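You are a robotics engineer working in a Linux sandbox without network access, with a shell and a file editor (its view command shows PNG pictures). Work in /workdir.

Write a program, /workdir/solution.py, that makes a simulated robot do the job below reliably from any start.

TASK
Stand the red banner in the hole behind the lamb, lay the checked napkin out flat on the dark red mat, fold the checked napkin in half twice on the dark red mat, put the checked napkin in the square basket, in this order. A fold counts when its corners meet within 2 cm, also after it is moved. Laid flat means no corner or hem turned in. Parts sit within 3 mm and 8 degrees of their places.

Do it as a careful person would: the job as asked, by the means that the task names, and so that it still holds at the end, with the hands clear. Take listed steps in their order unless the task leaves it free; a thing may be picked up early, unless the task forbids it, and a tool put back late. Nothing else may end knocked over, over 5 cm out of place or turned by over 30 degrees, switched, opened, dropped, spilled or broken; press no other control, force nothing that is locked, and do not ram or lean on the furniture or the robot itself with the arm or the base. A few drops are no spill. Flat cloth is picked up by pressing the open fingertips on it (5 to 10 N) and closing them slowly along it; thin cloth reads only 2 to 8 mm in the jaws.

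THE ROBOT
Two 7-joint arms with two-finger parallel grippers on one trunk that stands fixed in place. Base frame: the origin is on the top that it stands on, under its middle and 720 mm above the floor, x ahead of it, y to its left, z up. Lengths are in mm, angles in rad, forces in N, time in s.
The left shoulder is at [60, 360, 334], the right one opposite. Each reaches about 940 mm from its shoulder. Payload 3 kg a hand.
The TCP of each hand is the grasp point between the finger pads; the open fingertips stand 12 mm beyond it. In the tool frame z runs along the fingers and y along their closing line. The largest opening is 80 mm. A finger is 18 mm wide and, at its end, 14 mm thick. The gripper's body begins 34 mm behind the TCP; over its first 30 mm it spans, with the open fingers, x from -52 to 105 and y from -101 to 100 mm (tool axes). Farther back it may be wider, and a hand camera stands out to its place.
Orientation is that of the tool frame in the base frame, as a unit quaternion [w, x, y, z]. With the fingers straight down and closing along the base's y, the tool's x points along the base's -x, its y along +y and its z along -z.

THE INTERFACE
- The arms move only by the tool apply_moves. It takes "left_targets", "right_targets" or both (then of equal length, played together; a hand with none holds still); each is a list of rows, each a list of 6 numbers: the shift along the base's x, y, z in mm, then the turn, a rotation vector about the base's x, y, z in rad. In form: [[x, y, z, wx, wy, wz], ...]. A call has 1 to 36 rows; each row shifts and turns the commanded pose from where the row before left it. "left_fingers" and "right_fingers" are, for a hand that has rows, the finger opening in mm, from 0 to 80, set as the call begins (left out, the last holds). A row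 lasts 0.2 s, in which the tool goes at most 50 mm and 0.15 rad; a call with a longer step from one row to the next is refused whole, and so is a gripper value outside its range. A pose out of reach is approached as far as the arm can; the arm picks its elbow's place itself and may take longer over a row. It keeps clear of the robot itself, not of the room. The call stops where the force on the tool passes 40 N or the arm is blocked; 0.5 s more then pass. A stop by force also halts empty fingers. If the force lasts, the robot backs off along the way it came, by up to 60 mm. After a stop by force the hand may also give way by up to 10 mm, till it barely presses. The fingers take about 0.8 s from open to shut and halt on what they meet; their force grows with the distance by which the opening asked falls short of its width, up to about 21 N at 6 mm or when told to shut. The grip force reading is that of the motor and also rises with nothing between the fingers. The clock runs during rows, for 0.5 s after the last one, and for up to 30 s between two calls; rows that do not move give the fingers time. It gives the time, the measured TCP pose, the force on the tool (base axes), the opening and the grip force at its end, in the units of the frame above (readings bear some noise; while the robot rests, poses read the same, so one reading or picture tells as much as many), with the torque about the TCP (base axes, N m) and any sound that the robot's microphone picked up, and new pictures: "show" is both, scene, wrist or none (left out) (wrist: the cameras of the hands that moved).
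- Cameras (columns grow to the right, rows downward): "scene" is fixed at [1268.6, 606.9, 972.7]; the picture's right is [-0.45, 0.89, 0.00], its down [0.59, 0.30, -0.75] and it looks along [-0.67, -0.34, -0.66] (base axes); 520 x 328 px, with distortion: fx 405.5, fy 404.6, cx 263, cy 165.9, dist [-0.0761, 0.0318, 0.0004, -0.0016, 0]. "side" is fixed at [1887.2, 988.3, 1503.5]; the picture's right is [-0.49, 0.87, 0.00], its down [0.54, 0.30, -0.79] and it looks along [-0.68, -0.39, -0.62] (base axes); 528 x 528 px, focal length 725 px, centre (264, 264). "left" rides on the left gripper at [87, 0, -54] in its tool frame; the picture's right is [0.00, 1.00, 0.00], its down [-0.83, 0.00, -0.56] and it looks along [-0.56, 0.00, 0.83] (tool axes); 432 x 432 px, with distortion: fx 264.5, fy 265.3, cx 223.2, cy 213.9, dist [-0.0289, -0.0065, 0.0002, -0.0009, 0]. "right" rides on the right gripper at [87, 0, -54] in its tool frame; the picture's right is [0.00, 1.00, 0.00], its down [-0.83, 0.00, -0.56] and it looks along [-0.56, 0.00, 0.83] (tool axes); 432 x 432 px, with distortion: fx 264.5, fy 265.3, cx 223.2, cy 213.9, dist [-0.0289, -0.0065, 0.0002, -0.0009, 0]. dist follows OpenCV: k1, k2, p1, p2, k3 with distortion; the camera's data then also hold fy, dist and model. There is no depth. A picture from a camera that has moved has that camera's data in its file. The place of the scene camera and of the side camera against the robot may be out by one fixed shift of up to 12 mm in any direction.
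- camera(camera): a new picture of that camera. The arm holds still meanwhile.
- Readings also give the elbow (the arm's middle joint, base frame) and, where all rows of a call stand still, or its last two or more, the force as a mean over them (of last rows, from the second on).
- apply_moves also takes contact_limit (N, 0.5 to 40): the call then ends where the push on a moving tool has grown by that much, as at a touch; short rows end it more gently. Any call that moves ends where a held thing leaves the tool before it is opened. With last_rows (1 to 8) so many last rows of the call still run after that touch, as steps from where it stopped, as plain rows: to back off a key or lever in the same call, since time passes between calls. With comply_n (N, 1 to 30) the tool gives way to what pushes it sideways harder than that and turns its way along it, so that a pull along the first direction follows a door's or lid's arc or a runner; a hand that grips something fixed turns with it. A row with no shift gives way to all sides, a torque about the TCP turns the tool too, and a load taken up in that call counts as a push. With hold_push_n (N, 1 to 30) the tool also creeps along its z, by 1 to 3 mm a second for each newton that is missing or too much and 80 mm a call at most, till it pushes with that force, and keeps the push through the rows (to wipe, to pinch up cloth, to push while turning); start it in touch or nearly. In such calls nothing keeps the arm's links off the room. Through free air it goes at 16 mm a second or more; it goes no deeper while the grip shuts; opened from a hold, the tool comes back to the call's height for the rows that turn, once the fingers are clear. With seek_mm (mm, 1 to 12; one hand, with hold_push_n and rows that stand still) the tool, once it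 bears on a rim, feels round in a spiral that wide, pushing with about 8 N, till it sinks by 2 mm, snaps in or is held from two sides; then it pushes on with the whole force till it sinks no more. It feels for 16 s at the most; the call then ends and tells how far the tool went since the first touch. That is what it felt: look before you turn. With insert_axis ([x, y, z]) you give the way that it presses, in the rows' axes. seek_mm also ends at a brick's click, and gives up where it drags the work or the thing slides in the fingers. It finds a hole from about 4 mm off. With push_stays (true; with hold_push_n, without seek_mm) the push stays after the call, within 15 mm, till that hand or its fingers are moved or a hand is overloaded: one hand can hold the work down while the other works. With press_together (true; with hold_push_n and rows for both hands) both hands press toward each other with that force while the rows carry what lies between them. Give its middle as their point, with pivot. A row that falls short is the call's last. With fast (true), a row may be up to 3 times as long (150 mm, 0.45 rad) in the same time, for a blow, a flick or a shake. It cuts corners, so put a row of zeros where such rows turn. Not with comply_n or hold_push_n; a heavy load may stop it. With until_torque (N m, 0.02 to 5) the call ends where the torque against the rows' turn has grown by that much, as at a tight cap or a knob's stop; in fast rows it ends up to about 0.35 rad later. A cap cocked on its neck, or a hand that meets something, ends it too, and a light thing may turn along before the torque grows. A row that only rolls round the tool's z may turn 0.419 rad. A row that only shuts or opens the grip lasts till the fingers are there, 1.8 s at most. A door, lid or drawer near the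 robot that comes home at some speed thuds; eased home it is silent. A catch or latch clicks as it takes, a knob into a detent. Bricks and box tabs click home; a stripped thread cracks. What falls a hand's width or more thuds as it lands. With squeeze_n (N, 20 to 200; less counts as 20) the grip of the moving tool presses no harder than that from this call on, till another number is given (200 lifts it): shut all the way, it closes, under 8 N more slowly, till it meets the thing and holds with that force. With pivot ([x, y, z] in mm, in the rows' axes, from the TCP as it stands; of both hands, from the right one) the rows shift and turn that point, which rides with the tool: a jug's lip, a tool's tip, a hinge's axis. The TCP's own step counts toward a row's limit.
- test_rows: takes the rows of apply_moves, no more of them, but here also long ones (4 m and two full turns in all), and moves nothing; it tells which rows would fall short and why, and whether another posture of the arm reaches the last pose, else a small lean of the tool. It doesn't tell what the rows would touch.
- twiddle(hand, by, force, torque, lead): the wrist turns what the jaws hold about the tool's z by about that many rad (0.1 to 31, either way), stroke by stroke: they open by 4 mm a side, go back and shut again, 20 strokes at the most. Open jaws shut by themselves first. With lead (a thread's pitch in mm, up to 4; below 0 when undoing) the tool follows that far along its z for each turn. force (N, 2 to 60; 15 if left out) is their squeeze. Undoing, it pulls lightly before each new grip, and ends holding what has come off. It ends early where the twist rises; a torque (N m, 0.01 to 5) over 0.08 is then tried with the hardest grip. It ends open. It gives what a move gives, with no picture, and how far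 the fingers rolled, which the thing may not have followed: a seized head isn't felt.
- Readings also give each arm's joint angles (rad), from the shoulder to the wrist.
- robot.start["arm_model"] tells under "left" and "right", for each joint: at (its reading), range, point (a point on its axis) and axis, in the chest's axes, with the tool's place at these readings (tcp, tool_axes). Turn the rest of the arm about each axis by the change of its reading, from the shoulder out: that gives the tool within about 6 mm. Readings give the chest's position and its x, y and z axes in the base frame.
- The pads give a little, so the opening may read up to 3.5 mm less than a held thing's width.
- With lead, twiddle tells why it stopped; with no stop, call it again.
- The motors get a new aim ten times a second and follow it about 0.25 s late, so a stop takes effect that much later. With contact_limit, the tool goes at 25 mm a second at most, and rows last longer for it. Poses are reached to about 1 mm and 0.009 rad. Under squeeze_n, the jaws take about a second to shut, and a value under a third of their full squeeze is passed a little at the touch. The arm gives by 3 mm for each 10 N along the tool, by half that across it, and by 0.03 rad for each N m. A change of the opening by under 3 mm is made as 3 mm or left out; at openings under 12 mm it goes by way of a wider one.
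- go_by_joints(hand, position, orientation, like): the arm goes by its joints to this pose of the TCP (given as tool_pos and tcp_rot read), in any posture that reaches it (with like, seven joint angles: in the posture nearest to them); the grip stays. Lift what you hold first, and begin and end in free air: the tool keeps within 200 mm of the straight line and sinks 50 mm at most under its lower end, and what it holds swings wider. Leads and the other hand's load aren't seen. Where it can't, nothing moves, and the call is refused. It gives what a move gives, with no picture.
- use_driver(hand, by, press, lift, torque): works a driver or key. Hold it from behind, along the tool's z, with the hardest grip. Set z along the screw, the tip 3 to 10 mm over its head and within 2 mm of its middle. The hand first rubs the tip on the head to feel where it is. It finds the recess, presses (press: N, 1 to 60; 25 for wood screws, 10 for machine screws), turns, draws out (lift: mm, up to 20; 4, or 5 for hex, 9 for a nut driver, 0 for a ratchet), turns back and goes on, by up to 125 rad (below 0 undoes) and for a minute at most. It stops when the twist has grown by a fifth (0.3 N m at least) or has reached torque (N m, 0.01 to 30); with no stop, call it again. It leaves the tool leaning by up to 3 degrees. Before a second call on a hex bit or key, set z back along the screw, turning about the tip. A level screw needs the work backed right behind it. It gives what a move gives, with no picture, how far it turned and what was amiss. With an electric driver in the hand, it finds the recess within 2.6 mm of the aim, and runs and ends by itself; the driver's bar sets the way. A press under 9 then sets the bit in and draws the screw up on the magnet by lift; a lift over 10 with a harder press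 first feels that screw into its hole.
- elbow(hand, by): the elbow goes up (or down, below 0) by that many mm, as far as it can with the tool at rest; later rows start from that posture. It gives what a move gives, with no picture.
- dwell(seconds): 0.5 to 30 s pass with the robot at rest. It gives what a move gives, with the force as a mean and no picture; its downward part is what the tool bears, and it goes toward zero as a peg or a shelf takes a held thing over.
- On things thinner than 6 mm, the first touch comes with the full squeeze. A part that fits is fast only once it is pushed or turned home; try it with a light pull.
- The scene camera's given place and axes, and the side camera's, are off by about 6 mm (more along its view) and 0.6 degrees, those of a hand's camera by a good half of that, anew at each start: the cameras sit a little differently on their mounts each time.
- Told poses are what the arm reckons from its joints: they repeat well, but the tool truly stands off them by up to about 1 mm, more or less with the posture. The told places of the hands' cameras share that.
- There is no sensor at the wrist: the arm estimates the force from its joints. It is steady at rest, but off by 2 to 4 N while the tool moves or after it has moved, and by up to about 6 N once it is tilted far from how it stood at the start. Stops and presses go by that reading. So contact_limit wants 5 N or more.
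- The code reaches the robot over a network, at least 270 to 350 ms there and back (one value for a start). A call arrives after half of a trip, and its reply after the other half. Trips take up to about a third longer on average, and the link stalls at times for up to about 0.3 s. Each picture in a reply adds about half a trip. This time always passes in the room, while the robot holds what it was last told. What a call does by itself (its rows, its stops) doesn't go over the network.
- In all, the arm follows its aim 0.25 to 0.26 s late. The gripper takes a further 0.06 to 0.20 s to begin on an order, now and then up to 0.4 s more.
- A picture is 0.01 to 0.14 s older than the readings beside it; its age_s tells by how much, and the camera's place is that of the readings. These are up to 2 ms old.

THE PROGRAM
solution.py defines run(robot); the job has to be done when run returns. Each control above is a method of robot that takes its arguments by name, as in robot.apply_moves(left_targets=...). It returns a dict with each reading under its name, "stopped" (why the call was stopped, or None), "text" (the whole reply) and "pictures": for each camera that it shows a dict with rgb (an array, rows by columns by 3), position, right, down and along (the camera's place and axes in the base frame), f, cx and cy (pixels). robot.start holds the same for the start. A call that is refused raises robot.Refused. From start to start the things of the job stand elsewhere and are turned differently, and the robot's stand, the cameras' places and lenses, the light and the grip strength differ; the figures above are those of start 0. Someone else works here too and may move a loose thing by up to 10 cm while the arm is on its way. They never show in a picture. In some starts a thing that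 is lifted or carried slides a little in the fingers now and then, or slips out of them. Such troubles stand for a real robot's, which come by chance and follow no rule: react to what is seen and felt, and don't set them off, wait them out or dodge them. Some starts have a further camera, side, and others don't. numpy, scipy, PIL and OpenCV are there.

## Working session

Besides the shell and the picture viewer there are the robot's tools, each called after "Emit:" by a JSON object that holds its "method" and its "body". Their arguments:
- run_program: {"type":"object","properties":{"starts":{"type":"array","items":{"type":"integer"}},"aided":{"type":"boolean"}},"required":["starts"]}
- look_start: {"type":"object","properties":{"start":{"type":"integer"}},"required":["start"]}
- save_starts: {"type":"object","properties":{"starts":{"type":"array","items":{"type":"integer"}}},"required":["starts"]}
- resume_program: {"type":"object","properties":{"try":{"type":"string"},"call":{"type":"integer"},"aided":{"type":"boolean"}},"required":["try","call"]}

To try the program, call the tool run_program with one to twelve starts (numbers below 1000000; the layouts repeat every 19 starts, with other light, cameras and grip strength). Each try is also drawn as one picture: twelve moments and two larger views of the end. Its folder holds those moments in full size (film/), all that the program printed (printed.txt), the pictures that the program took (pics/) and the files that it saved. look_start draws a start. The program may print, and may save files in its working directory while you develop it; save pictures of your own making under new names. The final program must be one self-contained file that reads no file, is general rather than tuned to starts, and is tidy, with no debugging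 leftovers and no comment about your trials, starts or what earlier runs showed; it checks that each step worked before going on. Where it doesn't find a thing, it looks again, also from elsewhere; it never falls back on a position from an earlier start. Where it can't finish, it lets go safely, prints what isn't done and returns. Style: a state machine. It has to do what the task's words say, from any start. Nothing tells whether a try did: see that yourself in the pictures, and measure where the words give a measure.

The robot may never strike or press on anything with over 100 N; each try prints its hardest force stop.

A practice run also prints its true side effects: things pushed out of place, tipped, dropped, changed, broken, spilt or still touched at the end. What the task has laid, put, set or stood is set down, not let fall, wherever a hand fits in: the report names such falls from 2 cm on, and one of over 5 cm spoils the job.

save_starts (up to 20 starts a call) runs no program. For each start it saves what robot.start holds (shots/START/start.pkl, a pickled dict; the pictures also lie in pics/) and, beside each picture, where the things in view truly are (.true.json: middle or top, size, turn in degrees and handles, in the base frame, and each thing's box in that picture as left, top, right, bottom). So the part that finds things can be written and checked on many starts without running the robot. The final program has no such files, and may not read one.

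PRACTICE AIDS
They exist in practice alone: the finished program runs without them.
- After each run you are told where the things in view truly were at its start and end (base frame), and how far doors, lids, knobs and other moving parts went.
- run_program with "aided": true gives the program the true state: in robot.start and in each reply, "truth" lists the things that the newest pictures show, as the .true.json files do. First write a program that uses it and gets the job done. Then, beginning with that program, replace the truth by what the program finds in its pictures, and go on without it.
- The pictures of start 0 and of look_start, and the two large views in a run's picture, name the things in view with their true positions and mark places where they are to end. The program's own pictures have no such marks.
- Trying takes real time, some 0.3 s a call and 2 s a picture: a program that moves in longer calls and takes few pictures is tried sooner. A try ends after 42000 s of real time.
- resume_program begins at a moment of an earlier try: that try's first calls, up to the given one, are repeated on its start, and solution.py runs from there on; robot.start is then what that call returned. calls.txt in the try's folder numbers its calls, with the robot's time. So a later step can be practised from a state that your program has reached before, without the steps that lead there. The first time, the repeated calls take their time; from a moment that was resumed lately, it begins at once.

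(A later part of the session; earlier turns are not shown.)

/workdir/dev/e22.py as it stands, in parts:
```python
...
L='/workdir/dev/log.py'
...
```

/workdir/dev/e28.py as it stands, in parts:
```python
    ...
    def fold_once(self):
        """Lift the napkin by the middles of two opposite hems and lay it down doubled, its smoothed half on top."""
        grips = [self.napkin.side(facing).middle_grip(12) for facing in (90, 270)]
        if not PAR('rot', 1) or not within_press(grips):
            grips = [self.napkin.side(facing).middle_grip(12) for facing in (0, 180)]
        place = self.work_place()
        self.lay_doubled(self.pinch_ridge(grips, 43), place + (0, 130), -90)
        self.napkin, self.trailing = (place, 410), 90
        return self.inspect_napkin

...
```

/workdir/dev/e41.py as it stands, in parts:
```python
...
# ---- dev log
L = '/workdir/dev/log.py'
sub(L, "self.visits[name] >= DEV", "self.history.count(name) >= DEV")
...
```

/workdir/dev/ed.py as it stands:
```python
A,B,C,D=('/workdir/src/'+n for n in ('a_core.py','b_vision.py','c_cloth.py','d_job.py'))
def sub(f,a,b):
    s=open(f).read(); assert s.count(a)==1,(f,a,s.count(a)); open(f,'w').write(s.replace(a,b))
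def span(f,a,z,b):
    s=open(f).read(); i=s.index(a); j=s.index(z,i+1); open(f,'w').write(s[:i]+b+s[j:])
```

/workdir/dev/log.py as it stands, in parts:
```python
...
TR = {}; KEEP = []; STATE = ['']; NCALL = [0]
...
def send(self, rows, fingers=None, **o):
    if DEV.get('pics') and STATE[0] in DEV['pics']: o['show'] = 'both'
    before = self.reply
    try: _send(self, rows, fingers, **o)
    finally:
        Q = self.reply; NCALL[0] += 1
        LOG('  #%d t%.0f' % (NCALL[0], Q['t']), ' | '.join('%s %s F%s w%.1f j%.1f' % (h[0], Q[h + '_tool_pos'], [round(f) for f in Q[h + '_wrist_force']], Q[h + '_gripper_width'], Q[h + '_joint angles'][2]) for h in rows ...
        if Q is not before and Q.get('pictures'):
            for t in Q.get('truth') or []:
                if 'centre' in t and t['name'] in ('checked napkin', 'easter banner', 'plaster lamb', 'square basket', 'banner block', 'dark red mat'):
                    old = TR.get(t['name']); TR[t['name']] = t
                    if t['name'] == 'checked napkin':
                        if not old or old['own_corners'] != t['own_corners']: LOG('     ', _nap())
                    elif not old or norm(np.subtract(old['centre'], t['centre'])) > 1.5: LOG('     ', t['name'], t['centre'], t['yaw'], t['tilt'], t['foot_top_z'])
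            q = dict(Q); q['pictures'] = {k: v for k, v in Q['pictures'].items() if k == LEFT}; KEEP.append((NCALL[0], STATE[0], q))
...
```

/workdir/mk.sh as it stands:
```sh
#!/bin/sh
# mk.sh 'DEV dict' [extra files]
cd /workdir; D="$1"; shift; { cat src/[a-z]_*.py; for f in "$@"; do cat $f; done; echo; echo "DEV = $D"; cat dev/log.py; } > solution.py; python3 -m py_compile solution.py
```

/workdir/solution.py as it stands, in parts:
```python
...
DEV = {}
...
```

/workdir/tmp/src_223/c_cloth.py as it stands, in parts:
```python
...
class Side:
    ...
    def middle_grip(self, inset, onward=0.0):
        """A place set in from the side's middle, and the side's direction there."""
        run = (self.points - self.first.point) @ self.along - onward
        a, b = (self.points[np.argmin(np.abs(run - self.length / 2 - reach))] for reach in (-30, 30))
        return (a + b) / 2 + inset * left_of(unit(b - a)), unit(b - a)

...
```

```bash
cd /workdir && cat > dev/c3.py <<'EOF'
import glob,re,sys,numpy as np
pat=r'nap Q(\d+) c1=(\S+) top(\d+) rel3,2,1 (\S+)'
for d in sorted(glob.glob('/workdir/runs/*_start*')):
    n=int(d.split('/')[-1][:3])
    if not int(sys.argv[1])<=n<=int(sys.argv[2]): continue
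    try: L=open(d+'/log.txt').read()
    except: continue
    i=L.find('== fold_once')
    if i<0 or '== survey' not in L: continue
    a=re.findall(r'nap (\S+) (\S+) (\S+) (\S+) top(\d+) open',L[:i])
    q=re.findall(pat,L); h=re.findall(r'nap H.*3-0 (\S+) 2-1 (\S+)',L)
    if not(a and q and h): continue
    z=[eval(x)[2] for x in a[-1][:4]]
    j=L.find('== inspect_basket'); m=re.findall(pat,L[:j])
    if not m: continue
    if eval(sys.argv[3]): print(d.split('/')[-1].replace('_start',':'),z[1:3],'H',*h[0],'fold',q[0][0],q[0][3],'mat',m[-1][0],m[-1][3],'end',q[-1][0],q[-1][3])
EOF
python3 dev/c3.py 160 223 "z[2]>=8"; echo; python3 dev/c3.py 179 223 "int(q[-1][0])>=18 or int(m[-1][0])>=18"
```

```text
161:263 [14, 9] H (-6,-9,0) (-7,0,-9) fold 21 (-10,-18,0)(-15,-15,0)(-7,-14,11) mat 21 (-10,-18,0)(-15,-15,0)(-7,-14,11) end 14 (-3,-10,-7)(-7,-7,-3)(-3,-5,7)
167:270 [5, 8] H (-7,-7,0) (-5,-1,0) fold 31 (-9,-13,0)(-14,-25,0)(-12,-29,1) mat 31 (-9,-13,0)(-14,-25,0)(-12,-29,1) end 15 (-8,-6,0)(-8,-9,-1)(-12,-10,0)
170:278 [16, 9] H (-5,-8,0) (-10,-3,-11) fold 20 (-6,-6,0)(-9,-18,2)(-1,-16,12) mat 15 (-1,-3,-5)(-1,-11,7)(1,-2,10) end 15 (-3,-11,-2)(-7,-14,2)(-10,-4,1)
170:281 [5, 13] H (-7,-7,0) (-3,-2,-1) fold 25 (-8,-21,0)(-12,-22,0)(-9,-22,2) mat 12 (1,-9,-9)(-1,-7,-8)(-1,-8,-4) end 17 (4,-9,-4)(-5,-3,-2)(-12,-3,0)
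170:282 [17, 12] H (-7,-6,0) (-10,-2,-13) fold 24 (-11,-14,0)(-14,-20,0)(-5,-19,15) mat 23 (-1,-6,-3)(-2,-6,-3)(1,-8,20) end 18 (-2,-2,14)(-3,0,16)(-16,-4,8)
171:287 [17, 14] H (-5,-7,0) (-8,0,-14) fold 23 (-6,-8,0)(-11,-19,0)(-1,-18,15) mat 22 (-6,-4,0)(-6,-8,1)(-2,-9,20) end 15 (0,-1,0)(-2,-2,0)(-1,13,1)
171:291 [13, 9] H (-7,-6,0) (-4,-4,-5) fold 24 (-5,-9,1)(-14,-20,2)(-8,-16,8) mat 16 (-4,-3,-5)(-6,-10,-6)(-4,-5,10) end 27 (-3,-2,-1)(-6,-4,-1)(9,19,-1)
173:300 [5, 11] H (-6,-7,0) (-5,-2,-1) fold 20 (-7,-14,0)(-13,-15,0)(-8,-13,2) mat 13 (-1,-4,-6)(-6,0,-4)(-6,1,6) end 21 (-2,-12,-3)(-9,2,-3)(-9,8,-3)
176:333 [16, 9] H (-9,-7,0) (-9,0,-11) fold 26 (-3,-11,1)(-9,-16,1)(1,-23,13) mat 14 (-4,-4,-1)(-6,-6,-1)(1,-10,11) end 19 (-1,-4,-3)(-1,-8,-6)(4,-8,13)
176:336 [5, 13] H (-5,-7,0) (-5,-1,-2) fold 19 (-5,-15,0)(-11,-16,0)(-5,-16,4) mat 10 (-1,-8,-6)(-2,-6,-6)(-4,-6,4) end 17 (4,-12,-1)(-3,-7,3)(-13,-8,1)
178:350 [6, 14] H (-4,-8,0) (-4,1,-4) fold 29 (-11,-11,0)(-20,-20,0)(-14,-25,4) mat 12 (-1,4,2)(-2,5,3)(-1,1,12) end 23 (-10,-7,0)(-12,8,1)(-23,-4,6)
179:364 [5, 10] H (-5,-7,0) (-5,-1,0) fold 21 (-8,-13,0)(-11,-16,0)(-6,-21,2) mat 8 (-2,-5,1)(-1,-6,3)(-3,-7,4) end 12 (-4,-10,-6)(-4,-9,-5)(-3,-6,-1)
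182:396 [5, 8] H (-7,-9,0) (-7,-2,-1) fold 27 (-8,-14,0)(-19,-19,0)(-13,-23,2) mat 11 (-4,-6,-6)(-6,-6,-7)(-5,-9,-4) end 13 (-1,-9,-2)(-4,-5,-2)(-12,-6,2)
208:405 [15, 9] H (-8,-6,0) (-7,-5,-12) fold 27 (-10,-13,0)(-15,-23,2)(-8,-20,17) mat 15 (-6,-2,-5)(-5,-11,-7)(-7,-6,7) end 9 (-3,-2,2)(-3,-9,1)(-6,-3,3)
208:410 [5, 8] H (-5,-7,0) (-4,0,-1) fold 25 (-8,-9,0)(-17,-18,0)(-10,-18,4) mat 10 (-6,-4,0)(-6,-5,3)(-6,-6,6) end 16 (-4,-6,0)(-8,-8,1)(-11,-11,4)
218:414 [24, 9] H (-6,-15,0) (-10,2,-22) fold 32 (-4,-11,1)(-11,-21,2)(-2,-23,22) mat 43 (-1,-3,1)(-2,-12,2)(5,-23,36) end 16 (-1,-1,1)(0,-4,-4)(-13,-9,2)
223:431 [15, 11] H (-5,-8,0) (-7,-1,-11) fold 25 (-8,-15,0)(-13,-16,0)(-5,-21,14) mat 22 (1,-4,7)(-4,-2,5)(-1,-6,22) end 25 (0,-10,3)(-2,-6,3)(-8,-11,21)
223:432 [5, 13] H (-7,-8,0) (-5,-1,-5) fold 21 (-8,-17,0)(-17,-13,0)(-12,-15,3) mat 20 (0,-6,-8)(-4,3,-4)(-1,6,9) end 22 (-3,-11,-7)(-12,-2,-6)(-10,6,6)
223:443 [5, 14] H (-4,-7,0) (0,-3,-1) fold 19 (-8,-13,0)(-12,-15,0)(-8,-11,3) mat 9 (0,-6,-7)(0,-3,-4)(-3,-1,-3) end 8 (2,-8,-3)(-1,-7,-3)(-1,-5,0)

179:363 [15, 5] H (-10,-5,0) (-7,-3,-11) fold 22 (-1,-7,0)(-8,-18,2)(-2,-18,13) mat 12 (1,3,0)(1,-2,2)(0,-1,12) end 20 (-6,-6,3)(-7,-8,4)(-8,-5,18)
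179:366 [5, 5] H (-8,-6,0) (-7,-3,-1) fold 18 (-8,-16,0)(-14,-11,0)(-8,-15,2) mat 17 (-2,-9,-9)(-8,-2,-4)(-6,-2,6) end 22 (-1,-5,-1)(-4,-1,-1)(-15,5,14)
179:368 [17, 5] H (-6,-6,0) (-8,1,-13) fold 22 (-4,-8,0)(-9,-15,2)(0,-16,16) mat 19 (-2,-2,2)(-4,-7,11)(0,-7,18) end 17 (0,-2,-1)(-7,0,2)(-1,14,6)
179:371 [5, 5] H (-6,-7,0) (-5,-1,-1) fold 29 (-11,-21,0)(-19,-22,1)(-13,-21,3) mat 12 (-2,-6,0)(-5,-5,10)(-3,-3,10) end 27 (-11,-11,0)(-20,-15,5)(-27,-6,0)
181:386 [5, 5] H (-7,-5,0) (-7,-10,0) fold 26 (0,-11,-1)(-1,0,-2)(-18,7,-2) mat 16 (-4,-4,-12)(-4,1,-12)(-4,-1,-16) end 25 (4,-22,-8)(3,-23,-9)(-6,-23,-9)
181:387 [5, 5] H (-7,-7,0) (-6,-3,0) fold 25 (3,1,-2)(-1,21,-3)(-14,20,-3) mat 15 (0,-6,-6)(5,4,-11)(-6,-3,-14) end 59 (-3,-7,-5)(-1,-3,-14)(16,2,-57)
181:388 [17, 5] H (-7,-7,0) (-10,0,-12) fold 25 (4,-1,-1)(-1,18,-3)(-14,17,-3) mat 18 (6,-11,0)(3,4,0)(-6,3,-4) end 17 (-6,-11,-8)(-4,-4,-8)(-10,-10,-10)
181:389 [5, 5] H (-7,-7,0) (-4,-4,0) fold 17 (-1,-11,0)(0,-6,-1)(-16,-5,-1) mat 20 (-3,-10,-4)(-4,-9,-5)(-14,-11,-9) end 24 (-10,-10,-2)(-13,-8,2)(-18,-16,-6)
182:390 [17, 5] H (-7,-8,0) (-9,-2,-8) fold 23 (-5,-5,0)(-16,-17,3)(-6,-15,14) mat 18 (-5,-4,-5)(-8,-6,4)(-3,-4,13) end 20 (-4,-4,-4)(-8,-1,-2)(-11,5,13)
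208:400 [16, 5] H (-7,-7,0) (-5,-1,-11) fold 29 (-8,-12,0)(-12,-25,2)(-7,-25,14) mat 17 (-2,-6,-6)(-3,-16,-8)(-5,-12,-7) end 18 (1,-8,-6)(-2,-17,-7)(-6,-11,-7)
208:406 [5, 5] H (-7,-9,0) (-7,0,-1) fold 20 (-5,-4,0)(-15,-13,0)(-7,-14,3) mat 14 (1,-4,-7)(-5,-4,6)(1,1,6) end 18 (-3,-6,-8)(-8,-4,5)(-6,5,6)
208:411 [5, 5] H (-6,-9,0) (-4,-2,-1) fold 23 (-6,-13,0)(-12,-19,2)(-6,-22,4) mat 18 (-2,-12,1)(-3,-10,12)(-4,-13,12) end 17 (-2,7,3)(-3,8,14)(-5,7,15)
218:414 [24, 9] H (-6,-15,0) (-10,2,-22) fold 32 (-4,-11,1)(-11,-21,2)(-2,-23,22) mat 43 (-1,-3,1)(-2,-12,2)(5,-23,36) end 16 (-1,-1,1)(0,-4,-4)(-13,-9,2)
218:415 [5, 5] H (-4,-7,0) (-3,-2,-1) fold 24 (-8,-11,0)(-11,-22,1)(-6,-18,3) mat 16 (-4,-4,-7)(-3,-14,-8)(-4,-7,-4) end 18 (-4,-7,-7)(-5,-15,-9)(-8,-11,-8)
222:431 [5, 5] H (-5,-6,0) (-3,-1,-1) fold 23 (-7,-14,0)(-16,-16,1)(-12,-15,4) mat 17 (-5,-9,0)(-9,-1,5)(-12,2,12) end 18 (-1,-5,0)(-2,13,3)(-6,13,0)
222:432 [10, 5] H (-6,-8,0) (-5,-1,-6) fold 27 (-8,-13,0)(-16,-18,1)(-11,-23,9) mat 13 (-3,-1,1)(-4,-6,11)(0,-4,12) end 30 (-9,-8,0)(-1,-4,22)(-3,6,26)
222:435 [12, 5] H (-9,-6,0) (-2,-3,-7) fold 18 (-8,-8,0)(-14,-11,0)(-11,-11,8) mat 23 (-4,-4,-5)(-9,-1,-4)(-8,-4,18) end 23 (-3,-4,-7)(-5,0,-7)(-11,2,14)
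223:431 [15, 11] H (-5,-8,0) (-7,-1,-11) fold 25 (-8,-15,0)(-13,-16,0)(-5,-21,14) mat 22 (1,-4,7)(-4,-2,5)(-1,-6,22) end 25 (0,-10,3)(-2,-6,3)(-8,-11,21)
223:432 [5, 13] H (-7,-8,0) (-5,-1,-5) fold 21 (-8,-17,0)(-17,-13,0)(-12,-15,3) mat 20 (0,-6,-8)(-4,3,-4)(-1,6,9) end 22 (-3,-11,-7)(-12,-2,-6)(-10,6,6)
```

```bash
cd /workdir && cat > dev/pf.py <<'EOF'
import glob,re,sys,numpy as np,collections
np.set_printoptions(precision=1,suppress=True,linewidth=200)
G=collections.defaultdict(list)
S={'l':(60,360),'r':(60,-360)}
for d in sorted(glob.glob('/workdir/runs/*_start*')):
    n=int(d.split('/')[-1][:3])
    if not int(sys.argv[1])<=n<=int(sys.argv[2]): continue
    try: L=open(d+'/log.txt').read().split('\n')
    except: continue
    st='';prev={}
    for l in L:
        if l.startswith('=='): st=l.split()[1]
        if not l.startswith('  #'): continue
        for h,p,f,w in re.findall(r'([lr]) (\[[^\]]*\]) F(\[[^\]]*\]) w([\d.]+)',l):
            p,f,w=eval(p),eval(f),float(w)
            if h in prev and prev[h][2]>25 and w<6 and p[2]<30:
                q=prev[h]; G[st,h].append([np.hypot(p[0]-S[h][0],p[1]-S[h][1]),q[0][2],q[1][2],p[2],f[2],w])
            prev[h]=p,f,w
for k,v in G.items():
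    v=np.array(v)
    if len(v)>10: print(k,len(v),*[np.percentile(c,(2,50,98)) for c in v.T])
EOF
python3 dev/pf.py 179 223; sed -n 35,68p runs/223_start429/log.txt | cut -c1-200; grep -n "can_press\|460" dev/e*.py | cut -c1-160 | head
```

```text
('fetch_napkin', 'l') 73 [620.3 629.3 631.7] [12.7 13.8 14.4] [2.  5.  7.6] [12.7 13.9 14.5] [2. 4. 7.] [1.7 2.2 2.9]
('spread_napkin', 'l') 75 [471.4 557.  658.5] [17.1 17.9 18.5] [1.5 5.  7.5] [17.1 17.8 18.6] [2. 4. 6.] [1.8 2.  2.6]
('spread_napkin', 'r') 76 [498.2 521.5 613.6] [17.3 17.8 18.6] [1. 5. 7.] [17.3 17.9 19.2] [1.5 4.  7.5] [1.9 2.  3. ]
('fold_once', 'l') 73 [473.  495.2 507.1] [17.2 17.9 18.4] [ 1.  5. 17.] [17.2 17.9 18.4] [ 1.4  5.  13.6] [1.8 2.  2.4]
('fold_once', 'r') 73 [628.8 636.3 651.3] [17.3 17.9 18.6] [1. 4. 6.] [17.3 17.9 18.6] [1. 4. 6.] [1.8 2.  3.3]
('fold_again', 'l') 72 [520.7 539.1 545.7] [19.4 20.  20.7] [1.4 5.  9. ] [19.2 20.  20.8] [2. 5. 7.] [2.2 2.5 4.5]
('fold_again', 'r') 71 [473.4 478.1 483.7] [19.8 20.3 20.7] [2.  6.  8.6] [19.8 20.3 20.8] [2.4 6.  8. ] [1.7 1.9 3.5]
('nip_corners', 'l') 92 [540.  568.3 576.3] [16.8 17.4 24.8] [-1.2  1.   4.2] [16.9 17.4 24.9] [-2.  1.  5.] [1.6 2.2 3.2]
('take_open_edge', 'l') 72 [543.6 573.5 583. ] [16.7 17.2 17.7] [-0.6  1.5  4. ] [16.6 17.3 17.8] [-1.6  1.   4.6] [2.2 2.7 3.3]
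('take_open_edge', 'r') 75 [406.6 416.1 505.7] [17.9 18.8 19.6] [-2.  1.  3.] [18.  18.9 19.6] [-1.  1.  4.] [0.  2.1 2.9]
('', 'l') 11 [551.3 560.3 636.4] [13.4 17.6 18.2] [3.2 5.  6. ] [13.5 17.7 18.2] [3. 4. 6.] [1.8 2.  2.4]
== inspect_napkin after call 20
  #21 t60 l [323.0, 178.0, 300.2] F[0, 1, 0] w80.0 j0.7 
  #22 untwist left [0.138, -0.962, 0.757, 3.033, 0.431, 1.122, -1.185] [-0.059, -0.241, 0.182, 2.367, 0.051, 1.011, 0.093]
  #23 t65 l [482.3, 331.0, 426.3] F[1, 0, 1] w80.0 j0.1 
  #24 t68 l [675.0, 316.8, 211.2] F[0, 0, -1] w80.0 j0.1 
   seen share 0.395 box [213. 221.] sides [(217, 19, 88), (164, 22, 104), (198, 25, 79), (171, 11, 95)] corners [[689.0, 196.0], [681.0, 413.0], [517.0, 426.0], [521.0, 228.0]]
== fetch_napkin after call 24
  #25 t71 l [679.1, 238.6, 200.7] F[0, 2, -1] w49.9 j0.2 
  #26 t73 l [679.6, 238.9, 46.3] F[0, 2, 0] w49.9 j0.1 
  #27 t77 l [679.4, 238.6, 13.9] F[0, 1, 4] w49.9 j0.1 
  #28 t84 l [679.8, 238.7, 14.1] F[1, 2, 4] w2.2 j0.1 
  #29 t86 l [679.2, 239.1, 50.2] F[0, 1, -1] w2.2 j0.1 
  #30 t94 l [380.3, -232.0, 21.9] F[-1, 1, 2] w2.2 j0.3 
  #31 t96 l [380.3, -231.9, 22.3] F[-1, 2, 1] w30.1 j0.3 
== inspect_napkin after call 31
  #32 t100 l [555.7, -134.1, 327.0] F[0, 0, -1] w80.0 j0.3 
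      nap 623,11,5 431,4,5 360,-271,5 584,-288,5 top33 open0.73 d01,23,03,12,02,13=[192, 225, 302, 284, 386, 330]
  #33 t106 l [423.3, -134.5, 326.4] F[1, 2, 0] w80.0 j0.7 
  #34 t114 l [545.6, -129.1, 280.1] F[-1, 1, 0] w80.0 j0.2 
   seen share 0.703 box [250. 310.] sides [(303, 5, 91), (193, 23, 75), (285, 34, 83), (225, 11, 87)] corners [[584.0, -288.0], [623.0, 12.0], [430.0, 4.0], [359.0, -273.0]]
== spread_napkin after call 34
  #35 t118 l [587.1, -3.2, 199.2] F[-1, 1, 0] w47.0 j0.4 
  #36 t122 r [552.4, -274.6, 200.8] F[0, -3, 0] w47.0 j-0.1 
  #37 t124 l [587.4, -3.5, 50.1] F[0, 1, 0] w47.0 j0.3 | r [552.1, -275.0, 51.0] F[0, 0, 1] w47.0 j-0.1 
  #38 t128 l [587.9, -1.5, 17.8] F[-2, 2, 4] w47.0 j0.3 | r [552.0, -274.5, 17.7] F[1, -2, 2] w47.0 j-0.0 
  #39 t131 l [588.0, -1.9, 17.8] F[1, 1, 3] w1.9 j0.3 | r [552.6, -274.9, 17.6] F[2, -2, 3] w2.2 j-0.0 
  #40 t133 l [587.6, -2.1, 33.7] F[0, 2, -1] w1.9 j0.3 | r [551.7, -274.8, 34.4] F[2, -1, -1] w2.2 j-0.1 
  #41 t137 l [294.2, 99.1, 309.8] F[0, -1, -1] w1.9 j0.5 | r [294.7, -178.1, 310.8] F[1, 0, 0] w2.2 j0.1 
  #42 t146 l [573.1, 98.6, 17.7] F[-1, 2, 4] w1.9 j0.3 | r [573.9, -177.6, 17.8] F[-1, 0, 3] w2.2 j-0.0 
  #43 t147 l [576.8, 99.2, 17.5] F[-1, 2, 4] w1.9 j0.3 | r [577.5, -178.2, 17.6] F[-2, 0, 4] w2.2 j-0.0 
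  #44 t148 l [584.3, 99.0, 17.7] F[0, 1, 4] w15.0 j0.3 | r [585.4, -177.8, 17.5] F[0, 0, 3] w15.0 j-0.0 
  #45 t149 l [592.4, 98.7, 17.6] F[-2, 2, 4] w27.8 j0.3 | r [592.7, -177.5, 17.6] F[0, -1, 3] w28.2 j-0.0 
  #46 t150 l [600.1, 99.1, 17.5] F[-2, 2, 4] w40.6 j0.3 | r [600.3, -177.4, 17.6] F[0, -1, 3] w40.0 j-0.0 
  #47 t152 l [607.5, 98.7, 17.4] F[-2, 1, 4] w53.1 j0.3 | r [608.4, -177.3, 17.4] F[-1, 1, 2] w53.1 j-0.0 
dev/e20.py:9:sub(D,"depth=1 if can_press(LEFT, place) else -1.5","depth=PAR('gd',0.3) if can_press(LEFT, place) else -1.5")
dev/e21.py:34:        self.pinch({LEFT: (place, rotation)}, opening, self.ground(place), depth=PAR('gd',0.7) if can_press(LEFT, place) else -0.3)
dev/e23.py:6:span(A,"def overhead(","def can_press",'''def within_reach(hand, place, least=MIN_REACH + 20, most=np.inf):
dev/e28.py:51:    return all(can_press(hand, grip[0]) for hand, grip in deal(grips).items())
dev/e28.py:55:sub(C, '''        in_reach = all(can_press(hand, place) for hand, (place, _) in deal(grips).items())
dev/e28.py:57:sub(C, "        return all(can_press(hand, place) for hand, (place, _) in deal(self.corner_grips()).items())", "        return within_press(self.c
dev/e41.py:230:        self.pinch({hand: (place, rotation)}, opening, self.ground(place), -0.3 if can_press(hand, place) else -0.8)
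dev/e42.py:8:        clearance = 0.3 if can_press(hand, place) else 0.5
dev/e44.py:5:        clearance = 1.0 if level > MAT_TOP else 0.3 if can_press(hand, place) else 0.5
```

```bash
cd /workdir && cat > dev/pg.py <<'EOF'
import glob,re,sys,numpy as np,collections
np.set_printoptions(precision=1,suppress=True,linewidth=200)
R=[]
S={'l':(60,360),'r':(60,-360)}
for d in sorted(glob.glob('/workdir/runs/*_start*')):
    n=int(d.split('/')[-1][:3])
    if not int(sys.argv[1])<=n<=int(sys.argv[2]): continue
    try: L=open(d+'/log.txt').read().split('\n')
    except: continue
    st='';prev={}
    for l in L:
        if l.startswith('=='): st=l.split()[1]
        if not l.startswith('  #'): continue
        for h,p,f,w in re.findall(r'([lr]) (\[[^\]]*\]) F(\[[^\]]*\]) w([\d.]+)',l):
            p,f,w=eval(p),eval(f),float(w)
            s=re.findall(r'\(%s\w+ hand\): the force on the tool passed its limit at (\d+)'%h,l); s=int(s[0]) if s else 0
            if h in prev and prev[h][2]>25 and w<6 and p[2]<30 and st[:4] in('fetc','spre','fold'):
                q=prev[h]; R.append([np.hypot(p[0]-S[h][0],p[1]-S[h][1]),max(q[1][2],f[2],s,q[3]),h=='l'])
                if R[-1][1]>11: print(d.split('/')[-1],st,h,p,round(R[-1][0]),q[1],f,s,q[3])
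            prev[h]=p,f,w,s
R=np.array(R)
for h in (1,0):
  for a in range(400,700,20):
    m=(R[:,0]>=a)&(R[:,0]<a+20)&(R[:,2]==h)
    if m.sum(): print(h,a,m.sum(),np.median(R[m,1]),(R[m,1]>11).sum())
EOF
python3 dev/pg.py 130 223
```

```text
130_start225 fold_again l [471.7, 10.0, 20.2] 540 [-1, -1, 5] [-4, 2, 12] 0 0
161_start264 fold_once l [350.7, -50.6, 17.2] 503 [-1, 1, 12] [2, -2, 4] 0 0
167_start271 fold_once l [339.1, -52.9, 18.0] 498 [-4, 4, 13] [0, 2, 4] 0 0
170_start277 fold_once l [338.0, -46.4, 18.0] 492 [-6, 4, 18] [-1, -2, 3] 0 0
170_start284 fold_once l [340.5, -44.6, 17.7] 492 [-2, 6, 12] [0, 2, 2] 0 0
173_start310 fold_once l [336.7, -25.5, 18.1] 475 [-4, 1, 12] [-1, 0, 8] 0 0
174_start305 fold_again l [472.2, 17.1, 19.9] 536 [-1, 1, 3] [-4, 4, 15] 0 0
174_start312 fold_once l [339.2, -54.4, 18.5] 500 [-4, 1, 12] [1, -2, 7] 0 0
176_start332 fold_once l [327.4, -36.2, 18.2] 478 [-7, 6, 24] [0, -1, 7] 0 0
176_start336 fold_once l [342.3, -56.3, 18.4] 503 [-2, 4, 13] [2, 0, 4] 0 0
177_start346 fold_once l [339.2, -47.0, 17.8] 494 [-3, 4, 16] [1, 0, 3] 0 0
178_start350 fold_once l [338.9, -54.4, 17.7] 500 [-2, -2, 3] [-4, 3, 13] 0 0
179_start363 fold_once l [352.2, -56.4, 17.8] 509 [-4, 3, 14] [-1, 0, 7] 0 0
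179_start366 fold_once l [332.0, -43.2, 18.0] 486 [-4, 5, 17] [0, 0, 2] 0 0
179_start370 fold_once l [324.5, -32.5, 18.2] 473 [-2, 4, 14] [2, 1, 6] 0 0
181_start386 fold_once l [327.8, -31.2, 18.9] 474 [-8, 10, 35] [0, -2, 1] 52 0
181_start388 fold_once l [348.4, -41.3, 18.4] 494 [-4, 2, 12] [-1, 0, 9] 0 0
181_start389 spread_napkin l [516.3, 250.6, 19.1] 469 [0, 0, 1] [0, 0, 0] 0 70
182_start393 fold_once l [342.5, -34.2, 17.9] 485 [0, 1, 6] [-4, 3, 14] 0 0
182_start396 fold_once l [343.8, -40.2, 18.2] 491 [-2, 4, 15] [2, -1, 6] 0 0
208_start401 fold_once l [340.1, -44.4, 17.8] 492 [-4, 3, 17] [-1, 0, 7] 0 0
208_start403 fold_once l [338.5, -46.1, 17.8] 492 [-2, 2, 13] [0, 2, 8] 0 0
208_start408 fold_once l [331.0, -29.9, 18.4] 475 [-2, 5, 15] [0, 2, 6] 0 0
222_start435 fold_once l [337.9, -54.5, 17.9] 499 [-1, 0, 5] [-2, 2, 13] 0 0
223_start429 fold_once l [339.7, -50.4, 17.9] 497 [-1, 1, 2] [0, 0, 1] 0 122
223_start430 fold_once l [341.3, -50.8, 17.8] 498 [-5, 5, 14] [0, 0, 6] 0 0
223_start437 fold_once l [340.9, -47.9, 18.3] 495 [-3, 3, 15] [1, -1, 2] 0 0
223_start443 fold_once l [330.4, -35.9, 18.0] 479 [1, 4, 7] [-1, 5, 14] 0 0
1 460 38 6.5 7
1 480 129 6.0 16
1 500 65 6.0 3
1 520 127 5.0 1
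1 540 190 5.0 1
1 560 53 5.0 0
1 580 2 5.5 0
1 620 216 5.0 0
1 640 8 4.5 0
1 660 2 5.5 0
0 460 151 6.0 0
0 480 59 6.0 0
0 500 66 5.0 0
0 520 108 5.0 0
0 560 4 4.5 0
0 580 1 3.0 0
0 600 23 5.0 0
0 620 119 5.0 0
0 640 86 5.0 0
0 660 3 5.0 0
```

```bash
cd /workdir && cat tmp/res_.py; ls -t dev | head -20; cat dev/res.sh 2>/dev/null; grep -l "res_.py" dev/* *.sh; for s in 428 429 430 431 432 433 434 435 436 437 443 446; do echo $s $(grep -m1 "== fold_once" runs/223_start$s/log.txt) $(grep -m1 "== spread" runs/223_start$s/log.txt) $(grep -B3 -m1 "== fold_once" runs/223_start$s/log.txt | grep " nap" | cut -c1-70); done
```

```text
def exp(job): job.work_from(job.inspect_napkin if 1 else job.seek_hole)
def resume(job):
    job.white=np.array([154.826416015625, 147.99179077148438, 133.06336975097656]); job.mount_error=np.array([[2.976360373389767, 3.614473725740986, -1.3303353673385985], [0.0004029504092753085, -9.971591216351161e-05, 2.1244814873828315e-05]]); job.mat=Box(np.array([[141.2830020211278, -442.39414870429965], [657.0618818234836, -450.2486013238281], [666.137100823214, 145.69442823932042], [150.35822102085822, 153.54888085884886]])); job.steps_done=1; job.hole=np.array([309.8634243115808, 205.00492009312114, 22.0])
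    job.history*=2; job.napkin=(job.arms.position(LEFT)[:2]+(-66,0),300)
    exp(job)
pg.py
pf.py
c3.py
c2.py
fs.py
e52.py
e51.py
m72.py
x74.py
e50.py
x73.py
x72.py
m71.py
x71.py
x70.py
x69.py
cv.py
e49.py
x68.py
x67.py
dev/e35.py
dev/res.py
428 == fold_once after call 52 == spread_napkin after call 33 nap 625,112,5 329,101,5 333,-197,5 628,-187,5 top11 open1.00 d01
429 == fold_once after call 51 == spread_napkin after call 34 nap 627,114,5 331,101,10 338,-198,5 631,-186,5 top11 open1.00 d0
430 == fold_once after call 50 == spread_napkin after call 33 nap 630,110,5 333,101,5 336,-200,5 631,-187,5 top11 open1.00 d01
431 == fold_once after call 50 == spread_napkin after call 32 nap 631,106,5 339,100,15 334,-196,11 625,-195,5 top15 open0.99 d
432 == fold_once after call 54 == spread_napkin after call 32 nap 631,110,5 335,101,5 338,-197,13 631,-190,5 top13 open0.99 d0
433 == fold_once after call 51 == spread_napkin after call 32 nap 627,111,5 334,97,5 341,-204,5 636,-188,5 top13 open1.00 d01,
434 == fold_once after call 52 == spread_napkin after call 35 nap 628,116,5 335,105,13 335,-193,5 629,-185,5 top13 open1.00 d0
435 == fold_once after call 50 == spread_napkin after call 33 nap 630,110,5 341,94,26 334,-198,5 627,-191,5 top26 open0.99 d01
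436 == fold_once after call 50 == spread_napkin after call 33 nap 627,114,5 332,105,7 333,-196,6 628,-185,5 top12 open1.00 d01
437 == fold_once after call 52 == spread_napkin after call 32 nap 630,111,5 336,101,14 336,-198,5 627,-189,5 top14 open1.00 d0
443 == fold_once after call 51 == spread_napkin after call 34 nap 617,124,5 322,116,5 331,-182,14 621,-178,5 top14 open1.00 d0
446 == fold_once after call 51 == spread_napkin after call 34 nap 614,123,5 317,117,5 319,-182,5 614,-178,5 top12 open1.00 d01
```

```bash
cd /workdir && cat dev/res.py; cat dev/e31.py | head -20; cat dev/e29.py | head -12;  cat dev/x67.py
```

```text
# res.py RUN START steps_done 'DEV extras' [files]: builds a solution that resumes with exp(job) (default: run from inspect_napkin)
import sys,pickle,subprocess,numpy as np
run,start,done=map(int,sys.argv[1:4]); w,e,mat,_=pickle.load(open('/workdir/runs/%03d_start%d/keep.pkl'%(run,start),'rb'))
e=e if e.ndim>1 else np.array([e,np.zeros(3)])
open('/workdir/tmp/res_.py','w').write(f'''

def exp(job): job.work_from(job.inspect_napkin if {done} else job.seek_hole)
def resume(job):
    job.white=np.array({w.tolist()}); job.mount_error=np.array({e.tolist()}); job.mat=Box(np.array({mat.tolist()})); job.steps_done={done}; job.hole=np.array({pickle.load(open('/workdir/runs/%03d_start%d/state.pkl'%(run,start),'rb'))['hole'].tolist()})
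    job.history*=2; job.napkin=(job.arms.position(LEFT)[:2]+(-66,0),300)
    exp(job)
''')
subprocess.run(['/workdir/mk.sh',"{'resume':resume,%s}"%sys.argv[4],'tmp/res_.py']+sys.argv[5:])
from ed import *
sub(A,"stages = zip(np.linspace(middle, place, 5)[1:], np.linspace(self.turn, turn, 5)[1:])","count = 5 + int(abs(turn - self.turn) / 25)\n        stages = zip(np.linspace(middle, place, count)[1:], np.linspace(self.turn, turn, count)[1:])")
sub(D,"def lay_doubled(self, ridge, start, facing, drop=150.0):","def lay_doubled(self, ridge, start, facing, turn, drop=150.0):")
sub(D,"nearest_turn(facing + 90, -45, 180), step=20)","turn, step=20)")
sub(D,"place - (70, 20), 0, 212)","place - (70, 20), 0, -90, 212)")
sub(D,"""self.lay_doubled(ridge, place + (0, 145), -90)
        self.napkin, self.trailing = (place, 410), 90""","""self.lay_doubled(ridge, place - (0, 140), 90, -180)
        self.napkin, self.trailing = (place, 410), -90""")
sub(D,"hems = self.napkin.side(90)","hems = self.napkin.side(-90)")
sub(D,"""self.lay_doubled(ridge, start, RUNWAY)
        self.napkin, self.trailing = (start + 160 * heading(RUNWAY), 220), RUNWAY + 135""","""self.lay_doubled(ridge, start, RUNWAY, RUNWAY - 90)
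        self.napkin, self.trailing = (start + 160 * heading(RUNWAY), 220), RUNWAY - 135""")
sub(D,"rotation = tool(course + 180, 20)","rotation = tool(course, 20)")
sub(D,"course = self.napkin.box.facing(RUNWAY) + 135","course = self.napkin.box.facing(RUNWAY) - 135")
sub(D,"tool(course + 180, 5))","tool(course, -5))")
span(D,'''        """The left hand lifts the end''','''        for hand, yaw in zip(BOTH, (facing - 90''','''        """The right hand lifts the end of the crease that stands open, so that the left hand can take the flat one."""
        arms, opening, ground = self.arms, 42, self.ground(root)
        ahead, aside = heading(facing), heading(facing + 90)
        places = {RIGHT: root + (opening / 2 - PAR('bl', 13)) * ahead - PAR('sl', 66) * aside,
                  LEFT: root + (opening / 2 - PAR('br', 8)) * ahead + PAR('sr', 60) * aside}
from ed import *
sub(D, "np.clip(-15, y - 110, y + 125)", "np.clip(-30, y - 110, y + 110)")
span(D, "    def fold_once(", "    def fold_again(", '''    def fold_once(self):
        """Lift the napkin by the middles of two opposite hems and lay it down doubled."""
        ridge = self.pinch_ridge([self.napkin.side(facing).middle_grip(12) for facing in (0, 180)], 43)
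        place = self.work_place()
        self.lay_doubled(ridge, place + (0, 145), -90)
        self.napkin, self.trailing = (place, 410), 90
        return self.inspect_napkin

''')
span(D, "    def grip_crease(", "    def draw_into_basket(", '''    def grip_crease(self, ridge, root, facing):

def say(job, tag):
    job.arms.send({LEFT: [np.zeros(6)]}, show='scene'); print(tag, '%.2f' % TR['checked napkin']['lies_open'], _nap()[4:].replace('rel3,2,1', ''))
def exp(job):
    arms = job.arms; say(job, 'hang')
    t = TR['square basket']; d = arms.position(RIGHT) - arms.position(LEFT)
    centre, facing, floor = np.array(t['centre'][:2]), nearest_turn(t['yaw'], 45, 90), 9
    ridge = Ridge(arms, norm(d) - 2 + PAR('wide', 0), facing - 90, -20, splay=25)
    descent = PAR('desc', [(75, 205), (80, 175), (80, 175), (70, 155), (20, 125), (-32, 85), (-57, 45), (-62, floor + 18)])
    ridge.lead(centre, facing, descent, step=[12] * 3 + [8] * (len(descent) - 4) + [3])
    arms.set_fingers([RIGHT], 24)
    arms.rise([RIGHT], 100)
    arms.shift({RIGHT: at(80 * heading(ridge.turn), 50)})
    arms.go(LEFT, at(arms.aim[LEFT][0][:2] + PAR('inw', 0) * heading(facing - 45), floor + PAR('z', 16)), tool(facing - PAR('yaw', 45), PAR('pitch', 5)), step=3)
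    p = arms.aim[LEFT][0][:2]
    arms.set_fingers([LEFT], PAR('w', 44))
    arms.rise([LEFT], 100, step=15); arms.send({LEFT: [np.zeros(6)] * 8}); say(job, 'free')
    for k, h, w in PAR('pats', []):
        q = p + k * heading(facing - 45); R = tool(facing - 45)
        arms.follow({LEFT: [(at(q, 75), R), (None, None), (None, None), (None, None)]}, fingers=0, step=15)
        arms.follow({LEFT: [(at(q, floor + 12 + h), None), (None, None)]}, step=4)
        if w: arms.move_jaws({LEFT: np.zeros(3)}, w)
        arms.rise([LEFT], 70, step=10); arms.send({LEFT: [np.zeros(6)] * 8}); say(job, 'pat%d,%d,%d' % (k, h, w))
```

```bash
cd /workdir && python3 - <<'EOF'
s=open('dev/log.py').read()
if "'roll'" not in s:
    s=s.replace("""                    old = TR.get(t['name']); TR[t['name']] = t
""","""                    if 'own_corners' in t and DEV.get('roll'): t = dict(t, own_corners=np.roll(t['own_corners'], DEV['roll'], 0).tolist())
                    old = TR.get(t['name']); TR[t['name']] = t
""")
open('dev/log.py','w').write(s)
EOF
cat > dev/e53.py <<'EOF'
from ed import *
sub(C,"middle_grip(12) for facing in (0, 180)]","middle_grip(12) for facing in (90, 270)]")
sub(A,"stages = zip(np.linspace(middle, place, 5)[1:], np.linspace(self.turn, turn, 5)[1:])","count = max(5, int(abs(turn - self.turn) / 10))\n        stages = zip(np.linspace(middle, place, count)[1:], np.linspace(self.turn, turn, count)[1:])")
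EOF
(cd dev; PYTHONPATH=. python3 e53.py) && python3 dev/res.py 223 435 1 "'roll':1,'stop':{'inspect_basket':1}"
```

```text
(no output)
```

Emit:
{"method": "resume_program", "body": {"try": "223_start435", "call": 50, "aided": true}}

```text
start 435: the program ran to its end; ended at 278 s after 42 calls; force stops 0; side effects: none; picture: runs/224_start435/film.png
truly, at the start (base frame, mm): plaster lamb middle [267.0, 217.0, 40.0], turned -179.0 degrees; easter banner middle [392.0, 206.0, 73.0], turned -73.0 degrees; checked napkin middle [599.0, 322.0, 11.0], its own corners [[504.0, 440.0, 1.0], [507.0, 224.0, 1.0], [690.0, 192.0, 1.0], [683.0, 427.0, 1.0]], 48% lying open; dark red mat top [424.0, -152.0, 4.0], turned -92.0 degrees; square basket top [361.0, 413.0, 5.0], turned -90.0 degrees; square basket middle [361.0, 413.0, 15.0], turned -90.0 degrees; white egg middle [546.0, 742.0, 71.0], turned 0.0 degrees; dark red mat middle [424.0, -152.0, 2.0], turned -92.0 degrees; banner block middle [383.0, 232.0, 12.0], turned -73.0 degrees; white egg middle [494.0, 794.0, 71.0], turned 0.0 degrees; dye bowl middle [290.0, 750.0, 80.0], turned 0.0 degrees; boiled egg tray middle [520.0, 820.0, 50.0], turned 90.0 degrees; white egg middle [546.0, 846.0, 71.0], turned 0.0 degrees
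truly, at the end (base frame, mm): plaster lamb middle [267.0, 217.0, 40.0], turned -179.0 degrees; easter banner middle [336.0, 203.0, 71.0], turned -29.0 degrees; checked napkin middle [449.0, -130.0, 9.0], its own corners [[355.0, -126.0, 10.0], [375.0, -134.0, 7.0], [347.0, -124.0, 6.0], [348.0, -124.0, 5.0]], 28% lying open; dark red mat top [424.0, -152.0, 4.0], turned -92.0 degrees; square basket top [361.0, 413.0, 5.0], turned -90.0 degrees; dark red mat middle [424.0, -152.0, 2.0], turned -92.0 degrees; small t-shirt middle [369.0, -584.0, 52.0], its own corners (two of the hem, then the upper outer ends) [[479.0, -559.0, 55.0], [476.0, -634.0, 49.0], [397.0, -651.0, 51.0], [400.0, -521.0, 52.0]], the middle of its top edge [480.0, -582.0, 51.0], 29% lying open; folded t-shirt middle [376.0, -582.0, 31.0], turned -89.0 degrees; folded t-shirt middle [387.0, -589.0, 10.0], turned -91.0 degrees; banner block middle [384.0, 232.0, 12.0], turned -73.0 degrees
[0.99] fold Ul [0.53/5,33] fold [0.29/36(0,7,0)(18,-25,1)(4,-9,6)] nip_ [0.28/30 g8] t=278 real 205
```

```bash
cd /workdir && cut -c1-190 runs/224_start435/log.txt | head -42
```

```text
== inspect_napkin after call 0
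  #1 t155 l [531.1, -42.9, 212.0] F[0, -2, 2] w79.8 j0.3 
      plaster lamb [267.0, 217.0, 40.0] -179.0 0 [0.0, 80.0]
      easter banner [336.0, 203.0, 71.0] -29.0 4 [1.0, 141.0]
      nap 627,-191,5 630,110,5 341,94,26 334,-198,5 top26 open0.99 d01,23,03,12,02,13=[301, 293, 293, 290, 404, 427]
      dark red mat [424.0, -152.0, 2.0] -92.0 0 [0.0, 4.0]
      banner block [384.0, 232.0, 12.0] -73.0 0 [0.0, 24.0]
  #2 t158 l [527.1, -45.2, 361.2] F[1, -2, 2] w79.8 j0.3 
   seen share 0.955 box [302. 312.] sides [(301, 10, 92), (298, 11, 79), (300, 8, 77), (293, 6, 84)] corners [[627.0, -191.0], [630.0, 110.0], [333.0, 101.0], [335.0, -199.0]]
== fold_once after call 2
  #3 t162 l [481.0, 85.3, 200.0] F[-1, -1, -1] w43.8 j0.4 
  #4 t166 r [481.8, -185.8, 199.5] F[1, 0, 0] w44.2 j-0.1 
  #5 t168 l [481.2, 84.7, 50.2] F[0, -1, 2] w43.8 j0.3 | r [481.9, -186.1, 50.1] F[0, 0, -1] w44.2 j-0.1 
  #6 t172 l [481.1, 84.6, 18.0] F[-1, -1, 5] w43.8 j0.2 | r [481.8, -187.5, 17.9] F[1, 0, 2] w44.2 j-0.0 
  #7 t175 l [481.4, 84.1, 18.1] F[1, -2, 6] w2.0 j0.2 | r [482.3, -187.5, 17.9] F[2, 1, 5] w2.0 j-0.0 
  #8 t177 l [480.8, 85.2, 34.2] F[0, 0, 0] w2.0 j0.3 | r [481.7, -187.3, 34.0] F[0, -1, 0] w2.0 j-0.0 
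  #9 t179 l [480.3, 84.8, 170.8] F[0, -1, 1] w2.0 j0.4 | r [481.2, -187.9, 170.4] F[0, -2, 0] w2.0 j-0.1 
  #10 t185 l [328.1, 101.0, 170.6] F[0, -1, 2] w2.0 j0.7 | r [601.1, 101.8, 170.2] F[-1, -1, 0] w2.0 j0.1 
  #11 t191 l [327.7, -123.2, 22.8] F[1, -1, 0] w2.0 j0.5 | r [601.5, -124.0, 22.4] F[-1, 0, 0] w2.0 j0.1 
  #12 t192 l [327.4, -128.2, 22.4] F[0, 0, 1] w15.0 j0.5 | r [601.5, -128.5, 22.6] F[1, 1, 0] w15.0 j0.1 
  #13 t193 l [328.0, -133.5, 22.4] F[0, 0, 1] w28.0 j0.5 | r [601.7, -133.2, 22.5] F[1, 0, 1] w28.0 j0.1 
  #14 t196 l [328.0, -132.6, 200.1] F[0, 0, 0] w28.0 j0.8 | r [600.9, -134.0, 199.9] F[0, -2, -2] w28.0 j0.1 
== inspect_napkin after call 14
  #15 t202 r [520.9, -479.3, 299.3] F[-1, 0, -1] w28.0 j-0.2 
  #16 t204 l [327.7, -133.5, 300.1] F[1, -1, 0] w28.0 j0.9 
  #17 untwist left [0.278, 0.295, 0.819, 2.169, -0.358, 0.775, 1.326] [0.068, -0.237, 0.058, 2.367, 0.019, 1.011, 0.112]
  #18 t210 l [531.6, -44.2, 290.3] F[-2, -3, 0] w79.5 j0.3 
      nap H c0=606,8,6 c1=302,12,5 top17 3-0 (5,-2,-1) 2-1 (24,-22,0)
  #19 t212 l [505.9, -63.1, 288.9] F[-1, -1, 0] w79.5 j0.3 
   seen share 0.489 box [314. 154.] sides [(145, 8, 81), (308, 5, 85), (152, 8, 81), (306, 4, 85)] corners [[619.0, -137.0], [611.0, 8.0], [303.0, 12.0], [312.0, -140.0]]
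== fold_again after call 19
  #20 t217 l [455.5, 8.3, 199.8] F[2, 0, 2] w45.5 j0.6 
  #21 t221 r [451.7, -113.8, 198.0] F[0, -2, 0] w46.0 j-0.2 
  #22 t223 l [455.3, 8.5, 49.3] F[1, -2, 4] w45.5 j0.6 | r [452.2, -114.0, 48.9] F[1, 0, 1] w46.0 j-0.0 
  #23 t226 l [456.0, 8.4, 19.7] F[0, -1, 6] w45.5 j0.6 | r [451.6, -115.0, 20.3] F[-2, 0, 6] w46.0 j-0.0 
  #24 t229 l [456.1, 8.0, 19.9] F[2, -2, 5] w1.5 j0.6 | r [451.4, -115.4, 20.4] F[-2, 2, 5] w1.8 j-0.0 
  #25 t231 l [456.2, 8.4, 34.6] F[1, -1, 1] w1.5 j0.6 | r [450.9, -115.9, 33.9] F[0, 0, -1] w1.8 j-0.0 
  #26 t233 l [456.0, 8.6, 171.4] F[0, -2, 3] w1.5 j0.6 | r [451.2, -115.6, 169.7] F[-1, 0, -1] w1.8 j-0.1 
  #27 t238 l [285.8, -195.6, 171.0] F[2, -1, 0] w1.5 j-0.3 | r [374.5, -284.5, 169.8] F[0, 0, -1] w1.8 j-0.4 
  #28 t244 l [445.9, -36.6, 22.5] F[2, -3, 4] w1.5 j-0.2 | r [533.6, -125.0, 22.7] F[-2, -1, 1] w1.8 j-0.2 
  #29 t245 l [448.9, -32.2, 23.1] F[1, -2, 3] w14.5 j-0.2 | r [538.0, -121.7, 22.2] F[1, 0, 0] w14.8 j-0.2 
  #30 t246 l [452.3, -28.7, 22.0] F[2, -1, 4] w27.5 j-0.2 | r [540.9, -117.6, 22.5] F[1, 0, 0] w27.8 j-0.2 
```

```bash
cd /workdir && python3 dev/res.py 223 431 1 "'roll':1,'stop':{'inspect_basket':1}"
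```

```text
(no output)
```

Emit:
{"method": "resume_program", "body": {"try": "223_start431", "call": 50, "aided": true}}

```text
start 431: the program ran to its end; ended at 318 s after 51 calls; force stops 0; side effects: none; picture: runs/225_start431/film.png
truly, at the start (base frame, mm): plaster lamb middle [285.0, 226.0, 40.0], turned -171.0 degrees; easter banner middle [445.0, 206.0, 73.0], turned -69.0 degrees; checked napkin middle [599.0, 322.0, 11.0], its own corners [[504.0, 440.0, 1.0], [507.0, 224.0, 1.0], [690.0, 192.0, 1.0], [683.0, 427.0, 1.0]], 48% lying open; dark red mat top [447.0, -157.0, 4.0], turned -90.0 degrees; square basket top [361.0, 413.0, 5.0], turned -90.0 degrees; square basket middle [361.0, 413.0, 15.0], turned -90.0 degrees; banner block middle [435.0, 232.0, 12.0], turned -69.0 degrees; white egg middle [546.0, 742.0, 71.0], turned 0.0 degrees; dark red mat middle [447.0, -157.0, 2.0], turned -90.0 degrees; white egg middle [494.0, 794.0, 71.0], turned 0.0 degrees; dye bowl middle [290.0, 750.0, 80.0], turned 0.0 degrees
truly, at the end (base frame, mm): plaster lamb middle [285.0, 227.0, 40.0], turned -171.0 degrees; easter banner middle [354.0, 223.0, 71.0], turned -20.0 degrees; checked napkin middle [453.0, -128.0, 10.0], its own corners [[357.0, -133.0, 5.0], [362.0, -142.0, 5.0], [348.0, -123.0, 16.0], [356.0, -102.0, 5.0]], 29% lying open; dark red mat top [447.0, -157.0, 4.0], turned -90.0 degrees; square basket top [361.0, 413.0, 5.0], turned -90.0 degrees; dark red mat middle [447.0, -157.0, 2.0], turned -90.0 degrees; small t-shirt middle [369.0, -584.0, 52.0], its own corners (two of the hem, then the upper outer ends) [[479.0, -559.0, 55.0], [476.0, -634.0, 49.0], [397.0, -651.0, 51.0], [400.0, -521.0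, 52.0]], the middle of its top edge [480.0, -582.0, 51.0], 29% lying open; folded t-shirt middle [376.0, -582.0, 31.0], turned -89.0 degrees; folded t-shirt middle [387.0, -589.0, 10.0], turned -91.0 degrees; banner block middle [435.0, 231.0, 12.0], turned -69.0 degrees
[0.99] fold Ul [0.53/8,14] fold [0.29/43(-23,-8,4)(-25,-35,1)(-23,-27,2)] nip_ [0.29/41 g23] nip_ [0.29/40 g25] t=318 real 237
```

```bash
cd /workdir && python3 dev/res.py 223 437 1 "'roll':1,'stop':{'inspect_basket':1}"
```

```text
(no output)
```

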